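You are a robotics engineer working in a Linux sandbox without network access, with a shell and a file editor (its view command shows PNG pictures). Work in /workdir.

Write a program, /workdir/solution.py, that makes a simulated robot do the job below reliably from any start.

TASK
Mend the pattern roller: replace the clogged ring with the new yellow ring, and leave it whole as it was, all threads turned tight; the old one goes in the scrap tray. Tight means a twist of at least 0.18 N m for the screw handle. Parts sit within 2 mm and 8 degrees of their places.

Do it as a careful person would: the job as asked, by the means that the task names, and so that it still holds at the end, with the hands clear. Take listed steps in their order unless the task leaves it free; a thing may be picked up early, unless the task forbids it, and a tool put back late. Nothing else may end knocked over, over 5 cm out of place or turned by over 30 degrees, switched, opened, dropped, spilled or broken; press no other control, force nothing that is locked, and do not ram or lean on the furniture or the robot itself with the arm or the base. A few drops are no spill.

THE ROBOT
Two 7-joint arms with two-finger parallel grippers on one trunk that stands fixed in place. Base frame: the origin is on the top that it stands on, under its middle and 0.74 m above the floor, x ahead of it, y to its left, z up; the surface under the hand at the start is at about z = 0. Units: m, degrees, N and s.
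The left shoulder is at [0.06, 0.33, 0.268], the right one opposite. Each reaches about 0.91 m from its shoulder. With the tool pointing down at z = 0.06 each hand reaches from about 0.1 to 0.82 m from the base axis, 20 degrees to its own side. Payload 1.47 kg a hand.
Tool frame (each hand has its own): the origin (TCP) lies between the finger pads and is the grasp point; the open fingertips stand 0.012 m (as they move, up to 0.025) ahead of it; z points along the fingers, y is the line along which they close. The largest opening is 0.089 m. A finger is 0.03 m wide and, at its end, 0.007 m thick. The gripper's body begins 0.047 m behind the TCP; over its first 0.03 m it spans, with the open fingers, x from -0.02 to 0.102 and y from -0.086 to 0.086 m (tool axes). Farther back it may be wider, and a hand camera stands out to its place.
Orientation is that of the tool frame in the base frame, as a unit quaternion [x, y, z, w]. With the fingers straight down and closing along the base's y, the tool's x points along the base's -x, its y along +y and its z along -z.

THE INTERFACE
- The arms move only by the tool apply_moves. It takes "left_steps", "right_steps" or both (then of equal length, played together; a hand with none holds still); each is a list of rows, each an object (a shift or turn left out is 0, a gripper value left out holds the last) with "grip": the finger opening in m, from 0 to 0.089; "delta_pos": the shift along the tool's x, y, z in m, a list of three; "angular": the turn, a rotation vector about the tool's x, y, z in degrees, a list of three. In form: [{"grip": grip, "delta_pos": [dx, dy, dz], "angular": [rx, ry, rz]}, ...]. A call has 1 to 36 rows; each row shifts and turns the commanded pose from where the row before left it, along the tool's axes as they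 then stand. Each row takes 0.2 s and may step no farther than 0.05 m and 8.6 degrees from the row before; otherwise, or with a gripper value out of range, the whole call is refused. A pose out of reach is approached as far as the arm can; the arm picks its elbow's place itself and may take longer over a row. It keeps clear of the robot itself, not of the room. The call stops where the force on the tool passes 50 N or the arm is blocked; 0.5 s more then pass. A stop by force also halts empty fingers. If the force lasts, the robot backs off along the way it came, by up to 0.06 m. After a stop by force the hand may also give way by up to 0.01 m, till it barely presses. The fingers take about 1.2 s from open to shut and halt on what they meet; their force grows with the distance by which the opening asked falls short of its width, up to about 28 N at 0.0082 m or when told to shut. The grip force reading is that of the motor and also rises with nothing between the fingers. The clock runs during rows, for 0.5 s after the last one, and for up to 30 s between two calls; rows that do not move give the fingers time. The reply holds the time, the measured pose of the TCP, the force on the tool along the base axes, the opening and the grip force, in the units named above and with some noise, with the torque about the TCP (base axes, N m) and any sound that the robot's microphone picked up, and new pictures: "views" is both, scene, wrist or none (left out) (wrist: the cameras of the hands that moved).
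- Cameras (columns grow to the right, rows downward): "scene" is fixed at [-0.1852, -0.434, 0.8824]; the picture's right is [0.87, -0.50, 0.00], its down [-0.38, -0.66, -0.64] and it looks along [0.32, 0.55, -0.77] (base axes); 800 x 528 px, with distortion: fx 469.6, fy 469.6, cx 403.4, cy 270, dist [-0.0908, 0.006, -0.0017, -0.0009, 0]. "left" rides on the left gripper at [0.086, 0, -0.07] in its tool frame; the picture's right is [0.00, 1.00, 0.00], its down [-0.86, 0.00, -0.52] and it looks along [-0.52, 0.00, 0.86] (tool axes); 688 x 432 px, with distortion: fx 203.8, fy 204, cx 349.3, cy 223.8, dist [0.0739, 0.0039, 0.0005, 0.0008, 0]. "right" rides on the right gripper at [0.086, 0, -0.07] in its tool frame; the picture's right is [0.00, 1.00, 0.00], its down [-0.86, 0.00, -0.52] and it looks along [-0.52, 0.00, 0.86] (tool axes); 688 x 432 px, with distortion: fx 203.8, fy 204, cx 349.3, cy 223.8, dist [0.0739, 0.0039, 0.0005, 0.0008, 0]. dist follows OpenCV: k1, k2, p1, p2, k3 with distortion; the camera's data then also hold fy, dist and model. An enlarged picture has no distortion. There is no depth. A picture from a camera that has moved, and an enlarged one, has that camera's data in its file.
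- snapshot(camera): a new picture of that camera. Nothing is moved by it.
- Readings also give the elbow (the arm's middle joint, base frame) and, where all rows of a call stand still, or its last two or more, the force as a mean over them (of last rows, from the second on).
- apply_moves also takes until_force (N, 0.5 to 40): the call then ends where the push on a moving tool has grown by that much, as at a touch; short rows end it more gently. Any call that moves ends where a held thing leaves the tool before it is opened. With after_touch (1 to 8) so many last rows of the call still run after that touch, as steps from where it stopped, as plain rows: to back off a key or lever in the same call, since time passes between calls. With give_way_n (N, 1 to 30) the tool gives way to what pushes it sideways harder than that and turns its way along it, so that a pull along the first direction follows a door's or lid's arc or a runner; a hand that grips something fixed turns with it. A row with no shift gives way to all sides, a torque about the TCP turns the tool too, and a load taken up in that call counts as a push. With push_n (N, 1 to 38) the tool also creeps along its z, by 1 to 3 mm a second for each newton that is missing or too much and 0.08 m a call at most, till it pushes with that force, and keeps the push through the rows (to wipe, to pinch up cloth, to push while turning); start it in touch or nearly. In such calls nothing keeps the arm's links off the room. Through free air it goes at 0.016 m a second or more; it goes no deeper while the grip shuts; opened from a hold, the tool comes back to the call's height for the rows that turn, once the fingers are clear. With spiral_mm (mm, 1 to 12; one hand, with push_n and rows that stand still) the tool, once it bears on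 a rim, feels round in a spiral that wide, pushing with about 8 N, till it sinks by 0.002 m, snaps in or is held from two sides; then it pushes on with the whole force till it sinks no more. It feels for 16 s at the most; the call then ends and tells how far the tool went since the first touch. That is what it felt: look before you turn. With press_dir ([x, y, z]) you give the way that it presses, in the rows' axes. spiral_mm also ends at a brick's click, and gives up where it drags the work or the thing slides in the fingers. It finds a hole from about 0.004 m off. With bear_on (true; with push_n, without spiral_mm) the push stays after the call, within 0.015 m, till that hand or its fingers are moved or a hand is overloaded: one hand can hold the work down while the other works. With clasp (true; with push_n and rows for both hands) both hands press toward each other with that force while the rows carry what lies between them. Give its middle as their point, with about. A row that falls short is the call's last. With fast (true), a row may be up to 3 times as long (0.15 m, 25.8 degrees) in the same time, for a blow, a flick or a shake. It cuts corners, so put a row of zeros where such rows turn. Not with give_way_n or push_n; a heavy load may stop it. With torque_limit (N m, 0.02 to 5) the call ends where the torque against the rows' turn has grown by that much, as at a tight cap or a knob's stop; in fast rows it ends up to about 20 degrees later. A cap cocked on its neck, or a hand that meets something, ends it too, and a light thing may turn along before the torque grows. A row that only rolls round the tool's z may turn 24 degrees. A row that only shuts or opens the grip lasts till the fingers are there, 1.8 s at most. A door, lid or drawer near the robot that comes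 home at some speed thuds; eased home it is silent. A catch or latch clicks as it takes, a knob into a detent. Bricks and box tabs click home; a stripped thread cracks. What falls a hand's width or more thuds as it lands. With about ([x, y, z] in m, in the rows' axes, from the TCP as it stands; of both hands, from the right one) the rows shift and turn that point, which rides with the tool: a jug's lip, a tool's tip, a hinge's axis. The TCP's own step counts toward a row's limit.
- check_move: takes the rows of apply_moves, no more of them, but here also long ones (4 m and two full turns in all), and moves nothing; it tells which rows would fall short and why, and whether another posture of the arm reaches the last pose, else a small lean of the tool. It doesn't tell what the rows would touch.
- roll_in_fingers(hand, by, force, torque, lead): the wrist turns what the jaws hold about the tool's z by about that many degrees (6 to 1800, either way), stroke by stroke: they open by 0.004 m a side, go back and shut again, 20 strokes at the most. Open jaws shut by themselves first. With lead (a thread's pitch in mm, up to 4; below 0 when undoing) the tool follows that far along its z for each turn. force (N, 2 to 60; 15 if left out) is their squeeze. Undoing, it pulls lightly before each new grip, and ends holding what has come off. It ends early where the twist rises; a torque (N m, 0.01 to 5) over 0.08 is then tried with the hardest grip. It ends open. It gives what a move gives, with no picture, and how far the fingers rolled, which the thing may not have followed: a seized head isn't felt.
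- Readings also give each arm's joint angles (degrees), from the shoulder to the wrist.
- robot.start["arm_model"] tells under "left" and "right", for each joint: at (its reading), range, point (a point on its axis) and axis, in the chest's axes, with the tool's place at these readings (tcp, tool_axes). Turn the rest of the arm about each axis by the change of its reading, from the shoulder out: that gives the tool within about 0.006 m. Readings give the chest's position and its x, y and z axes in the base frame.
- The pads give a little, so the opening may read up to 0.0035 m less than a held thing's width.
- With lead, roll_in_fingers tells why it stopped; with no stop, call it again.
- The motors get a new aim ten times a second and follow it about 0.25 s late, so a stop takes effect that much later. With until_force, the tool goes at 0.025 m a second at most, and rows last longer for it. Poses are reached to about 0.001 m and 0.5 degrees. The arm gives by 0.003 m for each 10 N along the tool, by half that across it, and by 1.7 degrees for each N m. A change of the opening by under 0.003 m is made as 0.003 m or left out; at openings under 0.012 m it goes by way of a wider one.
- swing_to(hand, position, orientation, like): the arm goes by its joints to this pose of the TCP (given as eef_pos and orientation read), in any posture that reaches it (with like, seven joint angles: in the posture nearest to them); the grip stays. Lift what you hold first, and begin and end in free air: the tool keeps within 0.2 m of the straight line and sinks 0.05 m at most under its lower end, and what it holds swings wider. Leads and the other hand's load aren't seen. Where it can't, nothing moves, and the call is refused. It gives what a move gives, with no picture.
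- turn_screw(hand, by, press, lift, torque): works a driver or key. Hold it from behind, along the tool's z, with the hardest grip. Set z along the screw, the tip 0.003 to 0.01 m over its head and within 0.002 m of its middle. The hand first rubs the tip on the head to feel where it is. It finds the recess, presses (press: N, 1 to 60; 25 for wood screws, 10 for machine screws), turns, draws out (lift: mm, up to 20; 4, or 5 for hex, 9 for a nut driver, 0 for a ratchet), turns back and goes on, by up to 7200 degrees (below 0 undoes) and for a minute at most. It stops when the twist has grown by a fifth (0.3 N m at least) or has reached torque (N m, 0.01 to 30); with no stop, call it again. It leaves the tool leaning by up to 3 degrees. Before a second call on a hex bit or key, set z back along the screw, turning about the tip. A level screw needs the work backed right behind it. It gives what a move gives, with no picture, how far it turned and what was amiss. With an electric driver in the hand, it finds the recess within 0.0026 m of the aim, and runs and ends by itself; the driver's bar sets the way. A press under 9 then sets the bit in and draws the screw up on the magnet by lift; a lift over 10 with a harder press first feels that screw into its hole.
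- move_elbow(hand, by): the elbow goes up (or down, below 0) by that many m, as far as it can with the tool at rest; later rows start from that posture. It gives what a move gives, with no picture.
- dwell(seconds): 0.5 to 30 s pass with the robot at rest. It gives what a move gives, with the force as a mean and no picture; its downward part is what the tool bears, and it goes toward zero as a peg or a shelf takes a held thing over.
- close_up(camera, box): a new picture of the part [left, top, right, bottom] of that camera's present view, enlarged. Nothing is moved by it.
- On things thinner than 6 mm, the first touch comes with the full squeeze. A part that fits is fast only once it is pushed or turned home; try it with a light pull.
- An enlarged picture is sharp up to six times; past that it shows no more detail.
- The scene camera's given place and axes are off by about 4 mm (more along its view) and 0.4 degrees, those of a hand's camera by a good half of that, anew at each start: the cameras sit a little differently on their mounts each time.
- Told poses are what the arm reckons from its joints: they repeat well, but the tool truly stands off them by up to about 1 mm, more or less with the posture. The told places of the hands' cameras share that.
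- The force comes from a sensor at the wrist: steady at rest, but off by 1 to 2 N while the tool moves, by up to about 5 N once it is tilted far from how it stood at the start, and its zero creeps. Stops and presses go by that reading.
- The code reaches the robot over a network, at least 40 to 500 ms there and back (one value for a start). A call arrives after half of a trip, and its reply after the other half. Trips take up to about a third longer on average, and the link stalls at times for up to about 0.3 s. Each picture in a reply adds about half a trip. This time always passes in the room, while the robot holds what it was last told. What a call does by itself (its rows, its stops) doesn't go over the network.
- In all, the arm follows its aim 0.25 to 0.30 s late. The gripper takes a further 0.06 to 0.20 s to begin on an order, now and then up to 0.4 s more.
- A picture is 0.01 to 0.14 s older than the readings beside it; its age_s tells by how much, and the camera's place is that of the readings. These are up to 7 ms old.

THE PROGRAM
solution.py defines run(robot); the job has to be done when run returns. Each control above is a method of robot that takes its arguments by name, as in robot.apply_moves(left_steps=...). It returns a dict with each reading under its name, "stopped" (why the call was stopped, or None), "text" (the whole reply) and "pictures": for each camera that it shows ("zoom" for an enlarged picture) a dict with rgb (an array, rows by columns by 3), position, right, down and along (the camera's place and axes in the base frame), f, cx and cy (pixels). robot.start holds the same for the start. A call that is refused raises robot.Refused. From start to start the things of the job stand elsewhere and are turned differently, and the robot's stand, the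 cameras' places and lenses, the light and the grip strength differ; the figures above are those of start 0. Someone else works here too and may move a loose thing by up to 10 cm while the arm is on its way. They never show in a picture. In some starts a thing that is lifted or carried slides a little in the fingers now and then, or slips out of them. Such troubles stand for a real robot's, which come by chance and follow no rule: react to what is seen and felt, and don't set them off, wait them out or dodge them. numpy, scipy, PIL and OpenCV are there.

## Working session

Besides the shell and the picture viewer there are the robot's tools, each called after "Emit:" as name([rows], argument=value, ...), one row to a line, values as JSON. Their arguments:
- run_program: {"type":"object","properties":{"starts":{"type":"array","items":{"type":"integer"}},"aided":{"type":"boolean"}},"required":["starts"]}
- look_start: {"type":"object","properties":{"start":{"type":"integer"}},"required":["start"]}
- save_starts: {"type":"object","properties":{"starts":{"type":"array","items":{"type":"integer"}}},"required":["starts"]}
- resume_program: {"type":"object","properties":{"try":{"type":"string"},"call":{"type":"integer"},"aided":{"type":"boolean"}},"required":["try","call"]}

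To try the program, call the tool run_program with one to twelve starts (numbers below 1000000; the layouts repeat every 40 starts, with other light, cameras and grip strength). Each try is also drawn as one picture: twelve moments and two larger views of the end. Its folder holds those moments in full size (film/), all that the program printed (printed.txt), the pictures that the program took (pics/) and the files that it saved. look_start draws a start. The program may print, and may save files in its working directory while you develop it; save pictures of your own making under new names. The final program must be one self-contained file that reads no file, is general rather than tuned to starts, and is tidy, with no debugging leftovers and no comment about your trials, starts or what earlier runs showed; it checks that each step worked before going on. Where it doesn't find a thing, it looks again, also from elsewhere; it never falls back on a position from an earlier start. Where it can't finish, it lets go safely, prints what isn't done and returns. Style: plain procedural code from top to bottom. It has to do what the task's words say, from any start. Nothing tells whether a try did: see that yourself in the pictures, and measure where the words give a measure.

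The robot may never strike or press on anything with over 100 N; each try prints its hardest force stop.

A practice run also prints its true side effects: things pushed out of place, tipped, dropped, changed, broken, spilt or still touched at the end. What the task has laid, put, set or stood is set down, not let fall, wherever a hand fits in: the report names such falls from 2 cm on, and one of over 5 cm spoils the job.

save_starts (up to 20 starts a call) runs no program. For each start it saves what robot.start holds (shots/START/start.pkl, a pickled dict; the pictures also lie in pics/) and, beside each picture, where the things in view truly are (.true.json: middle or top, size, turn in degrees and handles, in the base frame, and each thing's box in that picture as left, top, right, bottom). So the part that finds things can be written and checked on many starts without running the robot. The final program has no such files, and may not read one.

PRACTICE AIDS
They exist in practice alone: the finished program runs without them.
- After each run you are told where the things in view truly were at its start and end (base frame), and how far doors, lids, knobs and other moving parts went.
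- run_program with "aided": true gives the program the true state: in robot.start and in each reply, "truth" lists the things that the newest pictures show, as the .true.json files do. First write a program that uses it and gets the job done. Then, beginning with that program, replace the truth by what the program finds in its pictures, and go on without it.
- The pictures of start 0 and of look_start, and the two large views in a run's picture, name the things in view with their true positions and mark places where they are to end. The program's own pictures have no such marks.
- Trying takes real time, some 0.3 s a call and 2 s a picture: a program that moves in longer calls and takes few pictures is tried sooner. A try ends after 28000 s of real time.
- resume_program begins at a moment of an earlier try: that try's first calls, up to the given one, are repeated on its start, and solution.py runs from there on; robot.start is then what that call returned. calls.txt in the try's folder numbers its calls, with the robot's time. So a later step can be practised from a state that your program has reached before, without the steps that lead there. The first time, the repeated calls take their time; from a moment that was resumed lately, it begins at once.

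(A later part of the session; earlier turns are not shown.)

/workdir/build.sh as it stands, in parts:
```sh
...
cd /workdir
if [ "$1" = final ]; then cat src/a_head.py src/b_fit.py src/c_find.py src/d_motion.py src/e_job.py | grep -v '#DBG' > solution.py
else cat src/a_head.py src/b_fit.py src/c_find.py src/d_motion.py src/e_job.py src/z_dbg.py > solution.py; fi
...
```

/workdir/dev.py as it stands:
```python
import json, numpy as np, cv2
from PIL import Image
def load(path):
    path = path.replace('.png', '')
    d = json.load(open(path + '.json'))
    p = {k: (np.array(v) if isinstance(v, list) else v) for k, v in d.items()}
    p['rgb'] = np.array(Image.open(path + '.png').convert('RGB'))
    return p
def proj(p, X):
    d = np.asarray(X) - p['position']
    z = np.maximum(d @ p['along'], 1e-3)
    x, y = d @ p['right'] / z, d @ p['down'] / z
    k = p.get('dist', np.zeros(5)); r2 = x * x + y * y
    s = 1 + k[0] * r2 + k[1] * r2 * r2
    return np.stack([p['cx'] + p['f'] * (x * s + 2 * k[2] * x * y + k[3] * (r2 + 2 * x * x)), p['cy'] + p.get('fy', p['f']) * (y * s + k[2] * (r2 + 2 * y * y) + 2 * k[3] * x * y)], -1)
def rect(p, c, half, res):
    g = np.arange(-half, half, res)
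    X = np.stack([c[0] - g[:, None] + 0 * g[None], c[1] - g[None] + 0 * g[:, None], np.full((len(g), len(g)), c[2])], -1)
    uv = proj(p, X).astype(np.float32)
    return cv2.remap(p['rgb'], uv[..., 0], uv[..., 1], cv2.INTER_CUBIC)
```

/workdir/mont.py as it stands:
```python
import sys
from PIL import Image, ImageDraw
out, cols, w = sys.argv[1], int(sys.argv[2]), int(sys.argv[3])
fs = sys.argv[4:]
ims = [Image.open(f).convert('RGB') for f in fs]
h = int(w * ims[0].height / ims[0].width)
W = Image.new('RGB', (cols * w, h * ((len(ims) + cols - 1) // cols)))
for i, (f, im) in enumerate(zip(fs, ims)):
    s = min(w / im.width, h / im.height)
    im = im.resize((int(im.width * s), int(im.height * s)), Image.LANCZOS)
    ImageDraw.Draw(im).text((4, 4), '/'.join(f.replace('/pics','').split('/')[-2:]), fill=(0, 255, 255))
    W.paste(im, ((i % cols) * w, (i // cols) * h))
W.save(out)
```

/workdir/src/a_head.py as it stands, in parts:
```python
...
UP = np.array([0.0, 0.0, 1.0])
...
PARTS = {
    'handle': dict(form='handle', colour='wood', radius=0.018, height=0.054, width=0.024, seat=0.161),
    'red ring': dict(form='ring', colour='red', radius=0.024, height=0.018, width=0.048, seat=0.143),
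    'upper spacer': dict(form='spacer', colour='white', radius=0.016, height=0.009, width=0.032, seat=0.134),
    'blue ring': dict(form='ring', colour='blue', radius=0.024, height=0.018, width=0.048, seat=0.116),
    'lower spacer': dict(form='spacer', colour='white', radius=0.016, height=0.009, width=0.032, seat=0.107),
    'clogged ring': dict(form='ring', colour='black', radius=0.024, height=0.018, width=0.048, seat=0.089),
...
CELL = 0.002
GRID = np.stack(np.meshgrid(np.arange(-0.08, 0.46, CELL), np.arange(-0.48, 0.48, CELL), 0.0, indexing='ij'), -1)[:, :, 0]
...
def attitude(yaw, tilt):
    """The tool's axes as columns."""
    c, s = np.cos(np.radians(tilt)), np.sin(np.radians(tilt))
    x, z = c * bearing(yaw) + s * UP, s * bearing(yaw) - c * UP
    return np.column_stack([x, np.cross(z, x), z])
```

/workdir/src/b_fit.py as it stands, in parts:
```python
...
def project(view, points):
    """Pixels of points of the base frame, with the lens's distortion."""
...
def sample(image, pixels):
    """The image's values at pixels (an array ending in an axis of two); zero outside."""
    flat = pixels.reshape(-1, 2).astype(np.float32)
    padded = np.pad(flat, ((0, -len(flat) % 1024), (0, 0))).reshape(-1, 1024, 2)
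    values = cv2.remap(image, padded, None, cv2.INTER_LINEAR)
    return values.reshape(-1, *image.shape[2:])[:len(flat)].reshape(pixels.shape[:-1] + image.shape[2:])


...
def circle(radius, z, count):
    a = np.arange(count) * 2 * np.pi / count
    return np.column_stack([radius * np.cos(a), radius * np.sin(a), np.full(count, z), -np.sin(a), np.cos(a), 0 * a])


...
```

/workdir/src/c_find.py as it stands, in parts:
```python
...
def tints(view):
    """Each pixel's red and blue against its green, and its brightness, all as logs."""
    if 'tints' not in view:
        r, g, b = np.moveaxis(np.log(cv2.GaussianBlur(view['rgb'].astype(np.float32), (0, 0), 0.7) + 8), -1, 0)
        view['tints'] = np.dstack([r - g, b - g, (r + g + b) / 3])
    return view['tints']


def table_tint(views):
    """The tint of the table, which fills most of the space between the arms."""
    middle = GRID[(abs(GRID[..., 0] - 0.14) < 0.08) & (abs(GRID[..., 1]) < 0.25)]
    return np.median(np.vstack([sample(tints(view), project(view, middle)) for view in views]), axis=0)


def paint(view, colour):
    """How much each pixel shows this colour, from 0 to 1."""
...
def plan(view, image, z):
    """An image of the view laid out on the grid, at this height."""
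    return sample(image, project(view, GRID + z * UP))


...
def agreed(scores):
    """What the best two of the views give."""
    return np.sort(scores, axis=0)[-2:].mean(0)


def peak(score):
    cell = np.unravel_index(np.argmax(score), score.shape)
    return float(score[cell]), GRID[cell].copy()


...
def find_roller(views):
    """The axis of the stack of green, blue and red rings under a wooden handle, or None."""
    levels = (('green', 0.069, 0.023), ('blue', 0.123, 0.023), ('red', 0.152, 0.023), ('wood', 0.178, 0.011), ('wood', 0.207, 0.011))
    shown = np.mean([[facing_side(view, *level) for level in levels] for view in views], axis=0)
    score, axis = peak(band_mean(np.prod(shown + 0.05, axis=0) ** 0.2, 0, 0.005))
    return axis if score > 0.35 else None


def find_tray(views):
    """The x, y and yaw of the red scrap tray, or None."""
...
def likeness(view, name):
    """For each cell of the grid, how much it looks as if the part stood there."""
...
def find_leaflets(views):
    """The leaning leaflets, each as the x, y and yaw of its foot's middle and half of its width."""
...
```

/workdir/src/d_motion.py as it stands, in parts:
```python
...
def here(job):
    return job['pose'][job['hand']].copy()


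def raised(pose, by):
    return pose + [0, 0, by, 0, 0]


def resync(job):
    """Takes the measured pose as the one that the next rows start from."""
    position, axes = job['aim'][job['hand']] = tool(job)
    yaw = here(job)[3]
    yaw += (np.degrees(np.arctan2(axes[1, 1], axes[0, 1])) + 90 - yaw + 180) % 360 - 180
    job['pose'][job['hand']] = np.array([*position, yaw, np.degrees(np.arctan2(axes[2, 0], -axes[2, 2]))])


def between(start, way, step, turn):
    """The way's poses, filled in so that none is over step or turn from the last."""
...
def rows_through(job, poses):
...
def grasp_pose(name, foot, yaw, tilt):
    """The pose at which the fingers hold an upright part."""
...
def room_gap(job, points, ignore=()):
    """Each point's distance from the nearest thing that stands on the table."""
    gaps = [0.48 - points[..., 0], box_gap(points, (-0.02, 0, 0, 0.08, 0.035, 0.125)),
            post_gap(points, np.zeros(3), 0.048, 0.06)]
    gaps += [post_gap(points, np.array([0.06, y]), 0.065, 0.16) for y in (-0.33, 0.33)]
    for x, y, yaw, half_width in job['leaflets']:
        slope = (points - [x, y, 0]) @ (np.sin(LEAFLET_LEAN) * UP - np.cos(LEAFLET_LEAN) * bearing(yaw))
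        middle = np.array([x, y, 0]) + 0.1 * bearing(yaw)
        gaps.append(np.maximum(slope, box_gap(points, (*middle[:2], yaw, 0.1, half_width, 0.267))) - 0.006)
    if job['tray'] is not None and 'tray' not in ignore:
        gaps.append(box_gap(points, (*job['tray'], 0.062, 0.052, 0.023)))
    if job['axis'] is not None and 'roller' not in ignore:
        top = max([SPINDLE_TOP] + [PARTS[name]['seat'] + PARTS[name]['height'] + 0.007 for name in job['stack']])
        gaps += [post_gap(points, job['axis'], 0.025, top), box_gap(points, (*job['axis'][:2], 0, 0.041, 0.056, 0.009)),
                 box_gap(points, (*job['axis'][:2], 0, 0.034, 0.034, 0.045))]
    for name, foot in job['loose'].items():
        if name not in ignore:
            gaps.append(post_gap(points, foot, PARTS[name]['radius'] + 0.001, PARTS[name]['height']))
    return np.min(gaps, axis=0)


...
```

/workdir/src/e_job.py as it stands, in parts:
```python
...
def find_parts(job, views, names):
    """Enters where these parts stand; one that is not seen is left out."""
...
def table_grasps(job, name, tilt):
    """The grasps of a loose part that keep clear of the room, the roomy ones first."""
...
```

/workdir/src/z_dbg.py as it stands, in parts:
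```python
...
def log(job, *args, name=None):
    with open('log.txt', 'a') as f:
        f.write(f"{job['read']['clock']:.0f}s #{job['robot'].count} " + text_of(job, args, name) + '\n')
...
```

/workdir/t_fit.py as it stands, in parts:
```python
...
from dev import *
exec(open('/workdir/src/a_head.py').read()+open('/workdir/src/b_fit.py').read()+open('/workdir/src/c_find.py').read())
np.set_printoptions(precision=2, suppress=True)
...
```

```bash
cd /workdir; tail -12 runs/015_start6/log.txt | cut -c1-200; grep -h -E "find clogged|shows|tray red" runs/015_start*/log.txt | cut -c1-120 | awk '{printf "%s; ", $0} END {print ""}' | cut -c1-3500
cat > t_load.py <<'E'
import re,sys,glob,numpy as np
np.set_printoptions(precision=1,suppress=True)
H={'handle':27,'ring':9,'spacer':4.5}
for f in sorted(glob.glob(sys.argv[1]+'/log.txt')):
    for l in open(f):
        m=re.search(r'load (.*?) (\d\.\d+) \[(.*?)\] (\S+) ac (\S+) al (\S+) nominal \[(.*?)\] yaw (\S+) \| (.*)',l)
        if not m: continue
        name=m[1]; sl=np.array(m[3].split(),float); nom=np.array(m[7].split(),float); yaw=np.radians(float(m[8]))
        tr=[(np.array(eval(c))*1000,t) for c,t in re.findall(r'(\[.*?\]) y\S+ t(\d+)',m[9])]
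        if not tr: continue
        c,t=min(tr,key=lambda a:np.linalg.norm(a[0]-nom)); d=c-nom-[0,0,H[name.split()[-1]]]
        d=np.array([d[0]*np.cos(yaw)+d[1]*np.sin(yaw),-d[0]*np.sin(yaw)+d[1]*np.cos(yaw),d[2]])
        if name=='handle' or abs(d).max()>1.9 or int(t)>2 or float(m[5])>1.5 or len(sys.argv)>2:
            print(f.split('/')[1][4:],l.split()[0],name,m[2],'seen',sl[[0,2]],m[4],'true',d,'t',t)
E
python t_load.py 'runs/01[45]_start*'
```

```text
848s #551   tighten 2175.555 0.25 | [0.13, 0.14, 0.188] y44.0 t0
851s #553   tighten 2177.555 0.27 | [0.13, 0.14, 0.188] y42.0 t0
853s #555   tighten 2179.555 0.33 | [0.13, 0.14, 0.188] y40.0 t0
856s #557 tight 0.33 2179.555 | [0.13, 0.14, 0.188] y40.0 t0
870s #573 find clogged ring 0.35 [ 0.076 -0.152] | [0.077, -0.159, 0.013] y-18.0 t0
884s #589 find clogged ring 0.54 [ 0.438 -0.074] | [0.077, -0.159, 0.013] y-18.0 t0
904s #595    at 903.6 [   0.3     0.1     0.38 -180.      0.  ] None | [0.077, -0.159, 0.013] y-18.0 t0
936s #617 find clogged ring 0.83 [ 0.074 -0.16 ] | [0.077, -0.159, 0.013] y-18.0 t0
950s #633 find clogged ring 0.84 [ 0.074 -0.16 ] | [0.077, -0.159, 0.013] y-18.0 t0
950s #633 shows yellow ring 1.0
950s #633 shows blue ring 1.0
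950s #633 shows red ring 1.0
430s #224 tray red 155 0.991; 906s #505 find clogged ring 0.45 [ 0.198 -0.012] | [0.203, -0.019, 0.013] y-64.0 t0; 924s #521 find clogged ring 0.5 [ 0.2   -0.014] | [0.203, -0.019, 0.013] y-64.0 t0; 924s #521 shows yellow ring 1.0; 924s #521 shows blue ring 0.852; 924s #521 shows red ring 1.0; 402s #224 tray red 183 0.993; 826s #484 find clogged ring 0.4 [0.186 0.006] | [0.268, -0.117, 0.013] y-78.0 t0; 841s #500 find clogged ring 0.8 [ 0.266 -0.114] | [0.268, -0.117, 0.013] y-78.0 t0; 841s #500 shows yellow ring 1.0; 841s #500 shows blue ring 0.875; 841s #500 shows red ring 1.0; 391s #222 tray red 203 0.975; 809s #486 find clogged ring 0.87 [ 0.2   -0.156] | [0.201, -0.156, 0.013] y-61.0 t0; 809s #486 shows yellow ring 1.0; 809s #486 shows blue ring 0.912; 809s #486 shows red ring 1.0; 405s #226 tray red 169 0.912; 498s #225 tray red 135 0.989; 664s #326 find clogged ring 0.46 [ 0.132 -0.154] | [0.133, -0.16, 0.013] y-47.0 t0; 687s #342 find clogged ring 0.53 [ 0.132 -0.154] | [0.133, -0.16, 0.013] y-47.0 t0; 1125s #554 find clogged ring 0.47 [ 0.132 -0.154] | [0.133, -0.16, 0.013] y-47.0 t0; 1147s #570 find clogged ring 0.55 [ 0.132 -0.154] | [0.133, -0.16, 0.013] y-47.0 t0; 1147s #570 shows yellow ring 1.0; 1147s #570 shows blue ring 1.0; 1147s #570 shows red ring 1.0; 408s #222 tray red 61 0.992; 846s #491 find clogged ring 0.61 [ 0.076 -0.152] | [0.077, -0.159, 0.013] y-32.0 t0; 846s #491 shows yellow ring 1.0; 846s #491 shows blue ring 0.936; 846s #491 shows red ring 1.0; 385s #230 tray red 67 0.998; 469s #309 find clogged ring 0.39 [ 0.076 -0.156] | [0.077, -0.159, 0.013] y-18.0 t0; 484s #325 find clogged ring 0.54 [ 0.438 -0.084] | [0.077, -0.159, 0.013] y-18.0 t0; 870s #573 find clogged ring 0.35 [ 0.076 -0.152] | [0.077, -0.159, 0.013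] y-18.0 t0; 884s #589 find clogged ring 0.54 [ 0.438 -0.074] | [0.077, -0.159, 0.013] y-18.0 t0; 936s #617 find clogged ring 0.83 [ 0.074 -0.16 ] | [0.077, -0.159, 0.013] y-18.0 t0; 950s #633 find clogged ring 0.84 [ 0.074 -0.16 ] | [0.077, -0.159, 0.013] y-18.0 t0; 950s #633 shows yellow ring 1.0; 950s #633 shows blue ring 1.0; 950s #633 shows red ring 1.0; 
start1 247s handle 0.49 seen [-2.1 -4.1] 0.0 true [ 0.4  0.1 -1.9] t 0
start1 666s handle 0.53 seen [-3.2 -1.6] 1.5 true [0.3 0.2 0.4] t 0
start5 322s handle 0.48 seen [-4.7 -1.2] 1.3 true [-1.4  0.3  0.2] t 0
start5 738s handle 0.49 seen [-2.1  0.7] 4.4 true [ 1.7 -0.1  0.7] t 0
start18 250s handle 0.49 seen [-1.1  0.5] 3.3 true [0.3 0.6 0.8] t 0
start18 654s handle 0.51 seen [-2.2 -1. ] 0.8 true [ 0.4 -0.2 -0.3] t 0
start2 233s handle 0.47 seen [-1.7 -1.2] 0.9 true [ 1.6 -0.   0.2] t 0
start2 619s handle 0.59 seen [-3.2 -0.7] 1.1 true [0.5 0.1 0.2] t 0
start21 229s handle 0.52 seen [-3.4 -1.4] 0.7 true [ 0.  -0.1  0.4] t 1
start21 602s handle 0.54 seen [-1.9 -1.2] 1.1 true [ 1.4  0.5 -0.1] t 0
start23 230s handle 0.49 seen [-3.4 -7. ] -0.5 true [-0.3 -0.5 -5.2] t 0
start3 257s handle 0.42 seen [-1.8 -1.7] -1.5 true [0.4 0.8 0.5] t 0
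start33 288s handle 0.48 seen [-2.1 -2.5] 0.0 true [0.7 0.7 0.4] t 0
start33 501s clogged ring 0.65 seen [ 0.  -0.7] -0.3 true [-2.2  0.1 -0.5] t 1
start33 862s handle 0.47 seen [-2.4 -1.2] 1.2 true [0.4 0.4 0.1] t 0
start38 232s handle 0.5 seen [-1.5 -1.2] 1.0 true [1.  0.4 0.5] t 0
start38 622s handle 0.55 seen [-3.4 -5.4] 1.1 true [ 1.   0.3 -3.9] t 0
start6 223s handle 0.51 seen [-3.7 -3.1] 0.7 true [-0.9 -1.  -1.7] t 0
start6 388s clogged ring 0.67 seen [1.9 0.5] -0.9 true [-0.2  0.6 -0.2] t 1
start6 653s handle 0.54 seen [-1.4 -0.6] 1.2 true [0.3 0.5 0.2] t 0
```

```bash
cd /workdir && python mont.py v/a.png 2 800 runs/015_start3/film/$(ls runs/015_start3/film | tail -3 | head -1) runs/015_start23/film/$(ls runs/015_start23/film | tail -3 | head -1); ls runs/015_start3/film
```

```text
00_0s.png
01_29s.png
02_52s.png
03_83s.png
04_108s.png
05_137s.png
06_175s.png
07_220s.png
08_275s.png
09_365s.png
10_455s.png
11_540s.png
```

View /workdir/v/a.png

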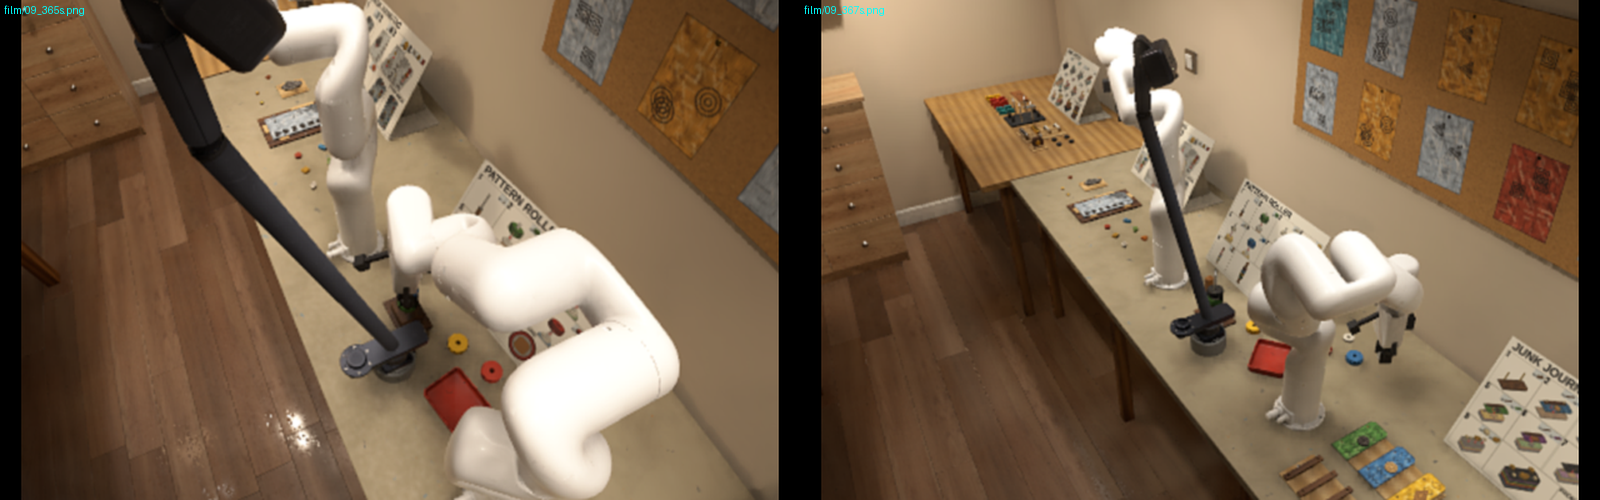

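```bash
cd /workdir && grep -n "s " runs/015_start23/calls.txt | awk '$2>455 && $2<472' | head -20 | tr '\n' ';'; cat src/stub_survey.py | head -5; cat > src/x_probe.py <<'E'

def run(robot):
    job = dict(robot=robot, read=dict(robot.start), aim={}, pose={}, hand='right', side=1)
    job['pose']['right'] = np.array([0, 0, 0, 60.0, 0]); resync(job)
    print(here(job), job['read']['right_joint angles'], job['read']['right_elbow'])
    s = here(job)
    for way in ([raised(s, 0.16)], [raised(s, 0.16), np.array([0.08, 0.09, 0.23, 150, 0])], [raised(s, 0.16), np.array([0.3, -0.1, 0.23, 60, 0]), np.array([0.08, 0.09, 0.23, 150, 0])]):
        rows = rows_through(job, between(here(job), way, 0.12, 30))
        print(len(rows), robot.check_move(right_steps=rows)['text'][:600])
E
cat src/a_head.py src/b_fit.py src/c_find.py src/d_motion.py src/x_probe.py > solution.py
```

```text
292:292 457.1 s apply_moves;293:293 458.1 s apply_moves;294:294 458.1 s close_up;295:295 459.7 s apply_moves;296:296 460.9 s apply_moves;297:297 462.1 s apply_moves;298:298 463.3 s apply_moves;299:299 465.9 s apply_moves;300:300 467.8 s apply_moves;301:301 469.0 s apply_moves;302:302 469.0 s check_move;303:303 469.1 s check_move;304:304 469.2 s check_move;305:305 469.3 s check_move;306:306 469.4 s check_move;307:307 469.4 s check_move;308:308 469.5 s check_move;309:309 469.6 s check_move;310:310 469.6 s check_move;311:311 469.7 s check_move;LEAFLET_LEAN = np.radians(27)
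def bare_radius(job, spots):
    return np.ones(len(spots))
def TRUE(job, name):
    return [(t['centre'], t['yaw'], t['tilt']) for t in job['read'].get('truth', []) if t['name'] == name]
```

Emit:
resume_program(try="015_start23", call=301)

```text
start 23: the program ran to its end; ended at 469 s after 3 calls; force stops 0; side effects: pr spacer1 is still touched; picture: runs/016_start23/film.png
truly, at the start (base frame, m): green ring middle [0.08, 0.09, 0.071], turned -90.0 degrees; yellow ring middle [0.146, -0.015, 0.009], turned -26.0 degrees; blue ring middle [0.08, 0.09, 0.125], turned -90.0 degrees; red ring middle [0.08, 0.09, 0.152], turned -90.0 degrees; screw handle middle [0.08, 0.09, 0.188], turned -90.0 degrees; clogged ring middle [0.08, 0.09, 0.098], turned -90.0 degrees; scrap top [0.108, -0.145, 0.004], turned 40.0 degrees; pattern roller leaflet middle [0.312, 0.154, 0.133], turned -91.0 degrees; green page middle [0.12, -0.485, 0.018], turned -90.0 degrees
truly, at the end (base frame, m): green ring middle [0.08, 0.09, 0.071], turned -89.0 degrees; yellow ring middle [0.08, 0.091, 0.098], turned -51.0 degrees; spacer middle [0.316, -0.348, 0.044], turned -89.0 degrees; blue ring middle [0.305, -0.265, 0.009], turned -88.0 degrees; red ring middle [0.257, -0.191, 0.009], turned -88.0 degrees; screw handle middle [0.133, 0.205, 0.027], turned 90.0 degrees; clogged ring middle [0.105, -0.145, 0.013], turned -19.0 degrees; green page middle [0.12, -0.485, 0.018], turned -90.0 degrees; scrap tray middle [0.108, -0.145, 0.011], turned 40.0 degrees; blue page middle [0.12, -0.575, 0.018], turned -90.0 degrees; yellow page middle [0.12, -0.665, 0.018], turned -90.0 degrees; spacer strip middle [-0.045, -0.475, 0.017], turned -90.0 degrees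; jumbo hangtag middle [0.075, 0.87, 0.017], turned -90.0 degrees; oblong tile middle [0.1, 0.72, 0.006], turned -55.0 degrees; hangtag leaflet middle [0.389, 0.87, 0.133], turned -90.0 degrees; spacer strip middle [-0.045, -0.525, 0.017], turned -90.0 degrees
[ 0.3157     -0.3481      0.0658     59.84492447  0.09928238] [103.4, -64.3, -82.8, 151.4, 108.9, -70.8, -166.6] [0.1711, -0.5722, 0.4008]
2 every row is in reach
7 right hand would fall short: row 6, 7 (row 6: joint 1, 7 at its end (1 is at the shoulder); short by 0.057 m and 10.0 degrees; another posture of the arm reaches the last pose)
8 right hand would fall short: row 7, 8 (row 7: joint 1, 7 at its end (1 is at the shoulder); short by 0.067 m and 21.0 degrees; another posture of the arm reaches the last pose)
```

```bash
cd /workdir && cat t_lay.py; python t_lay.py | cut -c1-150; grep -h "find yellow" runs/015_start*/log.txt | head -12
```

```text
import json,glob,numpy as np
L={}
for s in range(40):
    T={}
    for f in glob.glob(f'shots/{s}/pics/*.true.json'):
        for t in json.load(open(f))['things']:
            k=t['name']
            if k=='spacer': k+=str(t['centre'][2])
            T[k]=t
    L[s]=T
if __name__=='__main__':
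  for s,T in L.items():
    g=lambda n,k='centre': tuple(T[n][k][:2]) if n in T else None
    z=lambda n: T[n]['centre'][2] if n in T else None
    lf=T.get('pattern roller leaflet')
    near=[(n,t['centre'][:2]) for n,t in T.items() if 'centre' in t and abs(t['centre'][1])<0.5 and not any(w in n for w in('ring','spacer','handle','spindle','roller leaflet'))]
    print(s,g('screw handle'),T['screw handle']['yaw'] if 'screw handle' in T else None,[z(n) for n in('green ring','clogged ring','blue ring','red ring')],'Y',g('yellow ring'),'T',g('scrap','top'),T['scrap']['yaw'] if 'scrap' in T else None,'L',(lf['centre'][:2],lf['yaw']) if lf else None,near)
0 (0.13, 0.14) -90.0 [0.071, 0.098, 0.125, 0.152] Y (0.201, -0.027) T None None L ([0.396, 0.269], -71.0) []
1 (0.13, 0.14) -90.0 [0.071, 0.098, 0.125, 0.152] Y (0.232, 0.086) T (0.08, -0.16) -90.0 L ([0.415, 0.185], -102.0) []
2 (0.18, 0.04) -90.0 [0.071, 0.098, 0.125, 0.152] Y (0.249, 0.125) T (0.271, -0.12) 113.0 L ([0.49, -0.043], -93.0) [('scrap tray', [0.271, -0.12])]
3 (0.08, 0.09) -90.0 [0.071, 0.098, 0.125, 0.152] Y (0.149, -0.03) T (0.081, -0.144) 99.0 L ([0.321, 0.026], -83.0) []
4 (0.18, 0.14) -90.0 [0.071, 0.098, 0.125, 0.152] Y (0.245, 0.065) T (0.249, -0.068) -75.0 L ([0.467, 0.192], -81.0) [('scrap tray', [0.249, -0.068])]
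5 (0.07, -0.14) 90.0 [0.071, 0.098, 0.125, 0.152] Y (0.15, -0.034) T (0.12, 0.16) 90.0 L None []
6 (0.13, 0.14) -90.0 [0.071, 0.098, 0.125, 0.152] Y (0.015, 0.148) T (0.08, -0.16) -90.0 L ([0.428, 0.185], -84.0) []
7 (0.13, 0.14) -90.0 [0.071, 0.098, 0.125, 0.152] Y (0.184, -0.102) T (0.08, -0.16) -90.0 L ([0.424, 0.135], -83.0) []
8 (0.13, 0.14) -90.0 [0.071, 0.098, 0.125, 0.152] Y (0.221, 0.148) T (0.08, -0.16) -90.0 L ([0.411, 0.228], -97.0) []
9 (0.13, 0.14) -90.0 [0.071, 0.098, 0.125, 0.152] Y (0.089, 0.014) T (0.08, -0.16) -90.0 L ([0.381, 0.123], -95.0) []
10 (0.08, 0.09) -90.0 [None, 0.098, 0.125, 0.152] Y (0.184, -0.015) T (0.136, -0.119) 180.0 L ([0.378, 0.077], -89.0) []
11 (0.18, 0.14) -90.0 [0.071, 0.098, 0.125, 0.152] Y (0.188, -0.025) T (0.13, -0.16) -90.0 L ([0.433, 0.232], -72.0) []
12 (0.13, 0.14) -90.0 [0.071, 0.098, 0.125, 0.152] Y (0.237, -0.062) T (0.08, -0.16) -90.0 L ([0.431, 0.086], -90.0) []
13 (0.18, 0.09) -90.0 [0.071, 0.098, 0.125, 0.152] Y (0.29, -0.003) T (0.2, -0.123) -57.0 L ([0.45, -0.028], -89.0) [('scrap tray', [0.2, -0.123])]
14 (0.18, 0.09) -90.0 [0.071, 0.098, 0.125, 0.152] Y (0.091, -0.133) T (0.215, -0.162) 20.0 L ([0.49, 0.114], -94.0) [('scrap tray', [0.215, -0.162])]
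15 (0.18, 0.09) -90.0 [0.071, 0.098, 0.125, 0.152] Y (0.278, 0.061) T (0.252, -0.095) 76.0 L ([0.477, -0.025], -99.0) [('scrap tray', [0.252, -0.095])
16 (0.13, 0.14) -90.0 [0.071, 0.098, 0.125, 0.152] Y (0.162, 0.0) T (0.08, -0.16) -90.0 L ([0.37, 0.068], -96.0) []
17 (0.13, 0.14) -90.0 [0.071, 0.098, 0.125, 0.152] Y (0.125, 0.017) T (0.08, -0.16) -90.0 L ([0.376, 0.108], -90.0) []
18 (0.18, 0.09) -90.0 [0.071, 0.098, 0.125, 0.152] Y (0.011, 0.101) T (0.209, -0.021) 8.0 L ([0.466, 0.022], -91.0) [('scrap tray', [0.209, -0.021])]
19 (0.13, 0.09) -90.0 [0.071, 0.098, 0.125, 0.152] Y (0.224, 0.155) T (0.141, -0.175) -107.0 L ([0.416, 0.135], -82.0) []
20 (0.18, 0.09) -90.0 [0.071, 0.098, 0.125, 0.152] Y (0.293, 0.048) T (0.196, -0.134) 54.0 L ([0.464, 0.079], -96.0) [('scrap tray', [0.196, -0.134])]
21 (0.18, 0.09) -90.0 [0.071, 0.098, 0.125, 0.152] Y (0.06, 0.115) T (0.202, -0.155) 102.0 L ([0.484, 0.089], -94.0) [('scrap tray', [0.202, -0.155])]
22 (0.13, 0.14) -90.0 [0.071, 0.098, 0.125, 0.152] Y (0.229, 0.0) T None None L ([0.451, 0.009], -92.0) []
23 (0.08, 0.09) -90.0 [0.071, 0.098, 0.125, 0.152] Y (0.146, -0.015) T (0.108, -0.145) 40.0 L ([0.312, 0.154], -91.0) [('green page', [0.12, -0.485])]
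24 (0.13, 0.14) -90.0 [0.071, 0.098, 0.125, 0.152] Y (0.112, -0.041) T (0.08, -0.16) -90.0 L ([0.414, 0.075], -87.0) []
25 (0.18, 0.04) -90.0 [0.071, 0.098, 0.125, 0.152] Y (0.274, -0.081) T (0.222, -0.193) 17.0 L ([0.49, 0.086], -87.0) [('scrap tray', [0.222, -0.193])]
26 (0.13, 0.14) -90.0 [0.071, 0.098, 0.125, 0.152] Y (0.22, -0.025) T None None L ([0.452, 0.138], -86.0) []
27 (0.18, 0.09) -90.0 [0.071, 0.098, 0.125, 0.152] Y (0.252, -0.029) T (0.226, -0.163) -88.0 L ([0.448, 0.009], -103.0) [('scrap tray', [0.226, -0.163
28 (0.13, 0.14) -90.0 [0.071, 0.098, 0.125, 0.152] Y (0.184, -0.003) T (0.08, -0.16) -90.0 L ([0.435, 0.015], -85.0) []
29 (0.13, 0.04) -90.0 [0.071, 0.098, 0.125, 0.152] Y (0.233, -0.01) T (0.153, -0.172) 46.0 L ([0.405, 0.111], -85.0) []
30 (0.18, 0.04) -90.0 [0.071, 0.098, 0.125, 0.152] Y (0.226, 0.138) T (0.217, -0.123) 39.0 L ([0.446, -0.018], -100.0) [('scrap tray', [0.217, -0.123]
31 (0.18, 0.09) -90.0 [0.071, 0.098, 0.125, 0.152] Y (0.23, -0.036) T (0.24, -0.157) 145.0 L ([0.463, 0.192], -104.0) []
32 (0.18, 0.09) -90.0 [0.071, 0.098, 0.125, 0.152] Y (0.221, -0.052) T (0.205, -0.169) -180.0 L ([0.429, 0.213], -99.0) [('scrap tray', [0.205, -0.169
33 (0.18, 0.14) -90.0 [0.071, 0.098, 0.125, 0.152] Y (0.029, 0.13) T (0.13, -0.16) -90.0 L ([0.426, 0.025], -95.0) []
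34 (0.18, 0.09) -90.0 [0.071, 0.098, 0.125, 0.152] Y (0.171, -0.026) T (0.217, -0.167) 133.0 L ([0.441, 0.181], -74.0) [('scrap tray', [0.217, -0.167]
35 (0.13, 0.14) -90.0 [0.071, 0.098, 0.125, 0.152] Y (0.099, 0.005) T (0.08, -0.16) -90.0 L ([0.405, 0.101], -96.0) []
36 (0.18, 0.14) -90.0 [0.071, 0.098, 0.125, 0.152] Y (0.282, -0.027) T (0.13, -0.16) -90.0 L ([0.471, 0.061], -80.0) []
37 (0.13, 0.14) -90.0 [0.071, 0.098, 0.125, 0.152] Y (0.204, 0.006) T (0.08, -0.16) -90.0 L ([0.43, 0.131], -91.0) []
38 (0.13, 0.14) -90.0 [0.071, 0.098, 0.125, 0.152] Y (0.197, 0.222) T (0.08, -0.16) -90.0 L ([0.383, 0.064], -92.0) []
39 (0.13, 0.09) -90.0 [0.071, 0.098, 0.125, 0.152] Y (0.093, -0.03) T (0.155, -0.164) 140.0 L ([0.391, 0.187], -76.0) [('green page', [0.17, -0.485]),
43s #22 find yellow ring 1.0 [0.006 0.102] | [0.011, 0.101, 0.009] y66.0 t0
40s #22 find yellow ring 1.0 [0.246 0.124] | [0.249, 0.125, 0.009] y-46.0 t0
39s #22 find yellow ring 1.0 [0.058 0.11 ] | [0.06, 0.115, 0.009] y105.0 t0
39s #22 find yellow ring 1.0 [ 0.144 -0.018] | [0.146, -0.015, 0.009] y-26.0 t0
47s #22 find yellow ring 1.0 [ 0.146 -0.032] | [0.149, -0.03, 0.009] y-127.0 t0
437s #218 find yellow ring 1.0 [ 0.148 -0.028] | [0.149, -0.03, 0.009] y-127.0 t0
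460s #235 find yellow ring 1.0 [ 0.148 -0.028] | [0.149, -0.03, 0.009] y-127.0 t0
485s #252 find yellow ring 1.0 [ 0.148 -0.028] | [0.149, -0.03, 0.009] y-127.0 t0
508s #269 find yellow ring 1.0 [ 0.148 -0.028] | [0.149, -0.03, 0.009] y-127.0 t0
49s #22 find yellow ring 1.0 [0.032 0.126] | [0.029, 0.13, 0.009] y-130.0 t0
40s #22 find yellow ring 0.97 [0.194 0.22 ] | [0.197, 0.222, 0.009] y68.0 t0
39s #22 find yellow ring 1.0 [0.014 0.146] | [0.015, 0.148, 0.009] y92.0 t0
```

```bash
cd /workdir && cat > t_spots.py <<'E'
import sys; sys.path.insert(0,'/workdir')
from dev import *
exec(''.join(open('/workdir/src/'+f).read() for f in ('a_head.py','b_fit.py','c_find.py','d_motion.py','e_job.py')))
log=dbg=lambda *a,**k: None
def first_views(run):
    import glob
    fs=sorted(glob.glob(f'runs/{run}/pics/*_right.png'))[1:5]
    vs=[load(f) for f in fs]; t=table_tint(vs)
    for v in vs: v['table']=t
    return vs
def make_job(run):
    vs=first_views(run)
    job=dict(held=None,loose={},yaw={},stack=set(PARTS)-{'yellow ring'},hand='right',side=1,worker='right')
    job['leaflets'],job['axis'],job['tray']=find_leaflets(vs),find_roller(vs),find_tray(vs)
    bare = agreed([plan(view, paint(view, 'table'), 0.0) for view in vs]) > 0.6
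    job['bare'] = ndimage.distance_transform_edt(~ndimage.binary_opening(~bare, iterations=2)) * CELL
    find_parts(job,vs,['yellow ring'])
    return job,vs
def picture(job,vs):
    im=np.median([plan(v,v['rgb'],0) for v in vs],0).astype(np.uint8)
    g=room_gap(job,GRID+0.005*UP)
    im[g<0]//=2; im[(job['bare']==0)&(g>=0),2]=255
    im=cv2.resize(im,None,fx=1.5,fy=1.5)
    for n,f in job['loose'].items():
        cv2.circle(im,(int((f[1]+0.48)/CELL*1.5),int((f[0]+0.08)/CELL*1.5)),int(PARTS[n]['radius']/CELL*1.5),(0,255,0),1)
        cv2.putText(im,n[0],(int((f[1]+0.48)/CELL*1.5)-5,int((f[0]+0.08)/CELL*1.5)+5),0,0.5,(255,255,255))
    return im
def simulate(job):
    for name in ['handle','red ring','upper spacer','blue ring','lower spacer']:
        job['stack'].remove(name)
        g=grasp_pose(name,np.zeros(3),0,0); job['held']=(name,attitude(0,0).T@(-g[:3])); job['tilt']=0.0
        for spot,low in places_for(job):
            job['loose'][name]=spot; job['yaw'][name]=low[3]; break
        else: print('  none for',name)
        job['held']=None
    return job
if __name__=='__main__':
    out=[]
    for run in sys.argv[1:]:
        job,vs=make_job(run); print(run,np.round(job['leaflets'],3).tolist())
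        if 'places_for' in globals():
            simulate(job); print('  ',{n:(np.round(f[:2],3).tolist(),job['yaw'].get(n)) for n,f in job['loose'].items()}, 'yellow grasps',[len(table_grasps(job,'yellow ring',t)) for t in (0,40)])
        out.append(picture(job,vs))
    out+=[out[0]*0]*(len(out)%2)
    Image.fromarray(np.vstack([np.hstack(out[i:i+2]) for i in range(0,len(out),2)])).save('v/a.png')
E
python t_spots.py 015_start3 015_start23 015_start38 012_start10
```

```text
015_start3 [[0.217, 0.022, 7.0, 0.222]]
015_start23 [[0.213, 0.165, -1.0, 0.221]]
015_start38 [[0.28, 0.071, -2.0, 0.217], [0.341, -0.607, 3.0, 0.109]]
012_start10 [[0.283, 0.079, 2.0, 0.216]]
```

View /workdir/v/a.png

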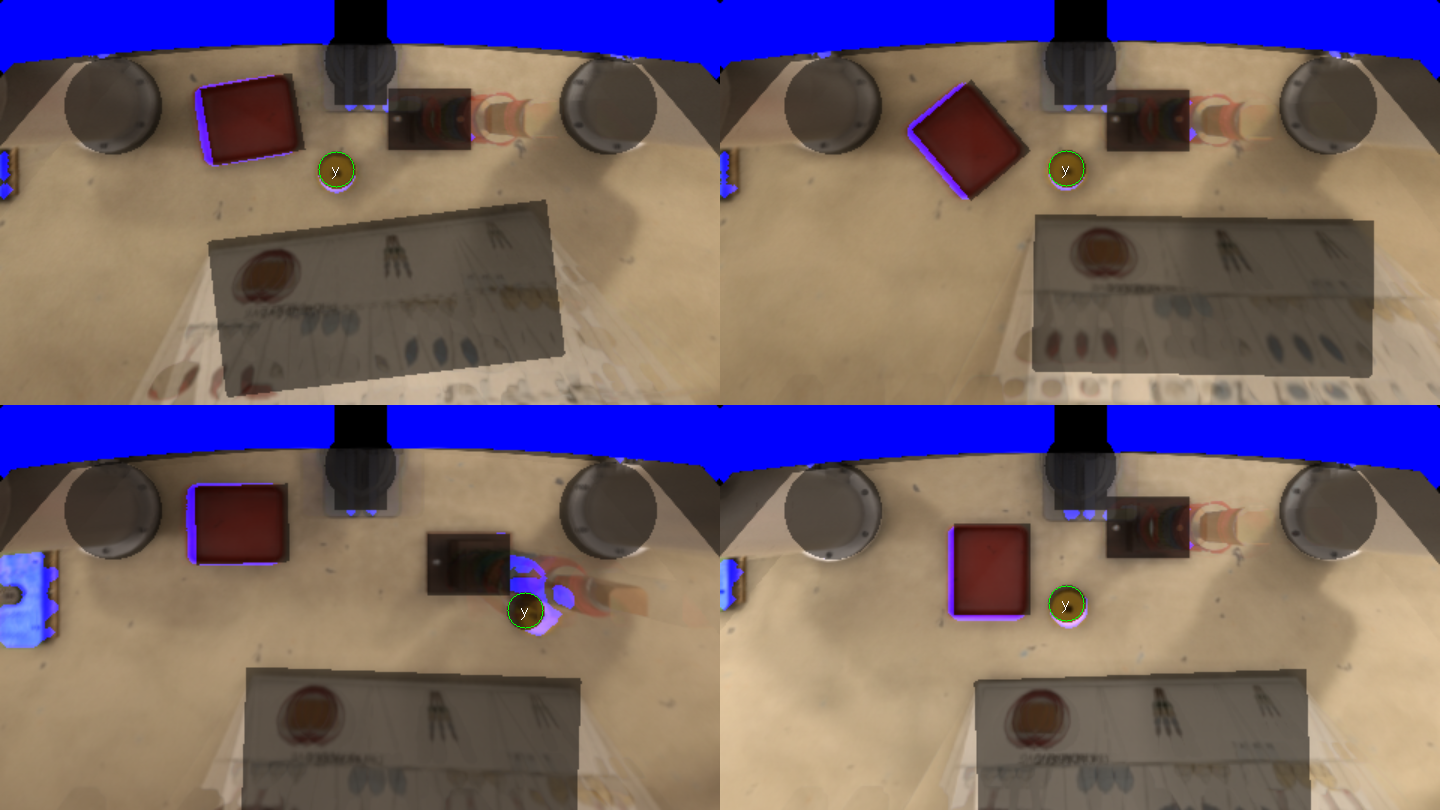

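```bash
cd /workdir && cat > t_clog.py <<'E'
from t_spots import *
import glob
np.set_printoptions(precision=2,suppress=True)
C={'015_start6':(0.077,-0.159),'015_start18':(0.203,-0.019),'015_start21':(0.201,-0.156),'015_start33':(0.133,-0.16),'015_start38':(0.077,-0.159),'015_start2':(0.268,-0.117),'014_start1':(0.081,-0.156),'014_start5':(0.119,0.158)}
tiles=[]
for run,c in C.items():
    fs=sorted(glob.glob(f'runs/{run}/pics/*_{"left" if run.endswith("t5") else "right"}.png'))
    fs=fs[-8:-4] if run in('015_start18','015_start33','015_start2') else fs[-4:]
    vs=[load(f) for f in fs]; t=table_tint(vs)
    for v in vs: v['table']=t
    pts=circle(0.015,0.022,24)[:,:3]+[*c,0]
    sc=agreed([likeness(v,'clogged ring') for v in vs]); near=np.linalg.norm(GRID[...,:2]-c,axis=-1)<0.02
    ok=(GRID[...,0]>-0.0)&(GRID[...,0]<0.3)&(abs(GRID[...,1])<0.25)&~near
    print(run,[np.median(sample(tints(v),project(v,pts))-t,0) for v in vs[::2]],round((sc*near).max(),2),peak(sc*ok))
    for v in vs[:2]: tiles.append(rect(v,(*c,0.022),0.09,0.001))
Image.fromarray(np.vstack([np.hstack(tiles[:8]),np.hstack(tiles[8:])])).save('v/a.png')
E
python t_clog.py
```

```text
015_start6 [array([-0.03,  0.11, -0.89], dtype=float32), array([-0.02,  0.11, -1.  ], dtype=float32)] 0.84 (0.47488296031951904, array([0.14, 0.12, 0.  ]))
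015_start18 [array([-0.02,  0.12, -0.76], dtype=float32), array([-0.01,  0.11, -0.82], dtype=float32)] 0.44 (0.4360436201095581, array([0.19, 0.07, 0.  ]))
015_start21 [array([-0.02,  0.12, -0.77], dtype=float32), array([-0.02,  0.11, -0.92], dtype=float32)] 0.86 (0.4740030765533447, array([0.19, 0.07, 0.  ]))
015_start33 [array([-0.02,  0.11, -0.83], dtype=float32), array([-0.03,  0.11, -0.81], dtype=float32)] 0.47 (0.5737953186035156, array([0.19, 0.12, 0.  ]))
015_start38 [array([-0.03,  0.13, -0.82], dtype=float32), array([-0.03,  0.12, -0.88], dtype=float32)] 0.61 (0.4571467339992523, array([0.13, 0.12, 0.  ]))
015_start2 [array([-0.02,  0.13, -0.74], dtype=float32), array([-0.01,  0.12, -0.81], dtype=float32)] 0.39 (0.5084288120269775, array([ 0.01, -0.01,  0.  ]))
014_start1 [array([-0.01,  0.12, -0.87], dtype=float32), array([-0.03,  0.11, -0.83], dtype=float32)] 0.59 (0.623881459236145, array([ 0.01, -0.  ,  0.  ]))
014_start5 [array([-0.03,  0.12, -0.88], dtype=float32), array([-0.02,  0.12, -0.93], dtype=float32)] 0.75 (0.5790228843688965, array([ 0.07, -0.12,  0.  ]))
```

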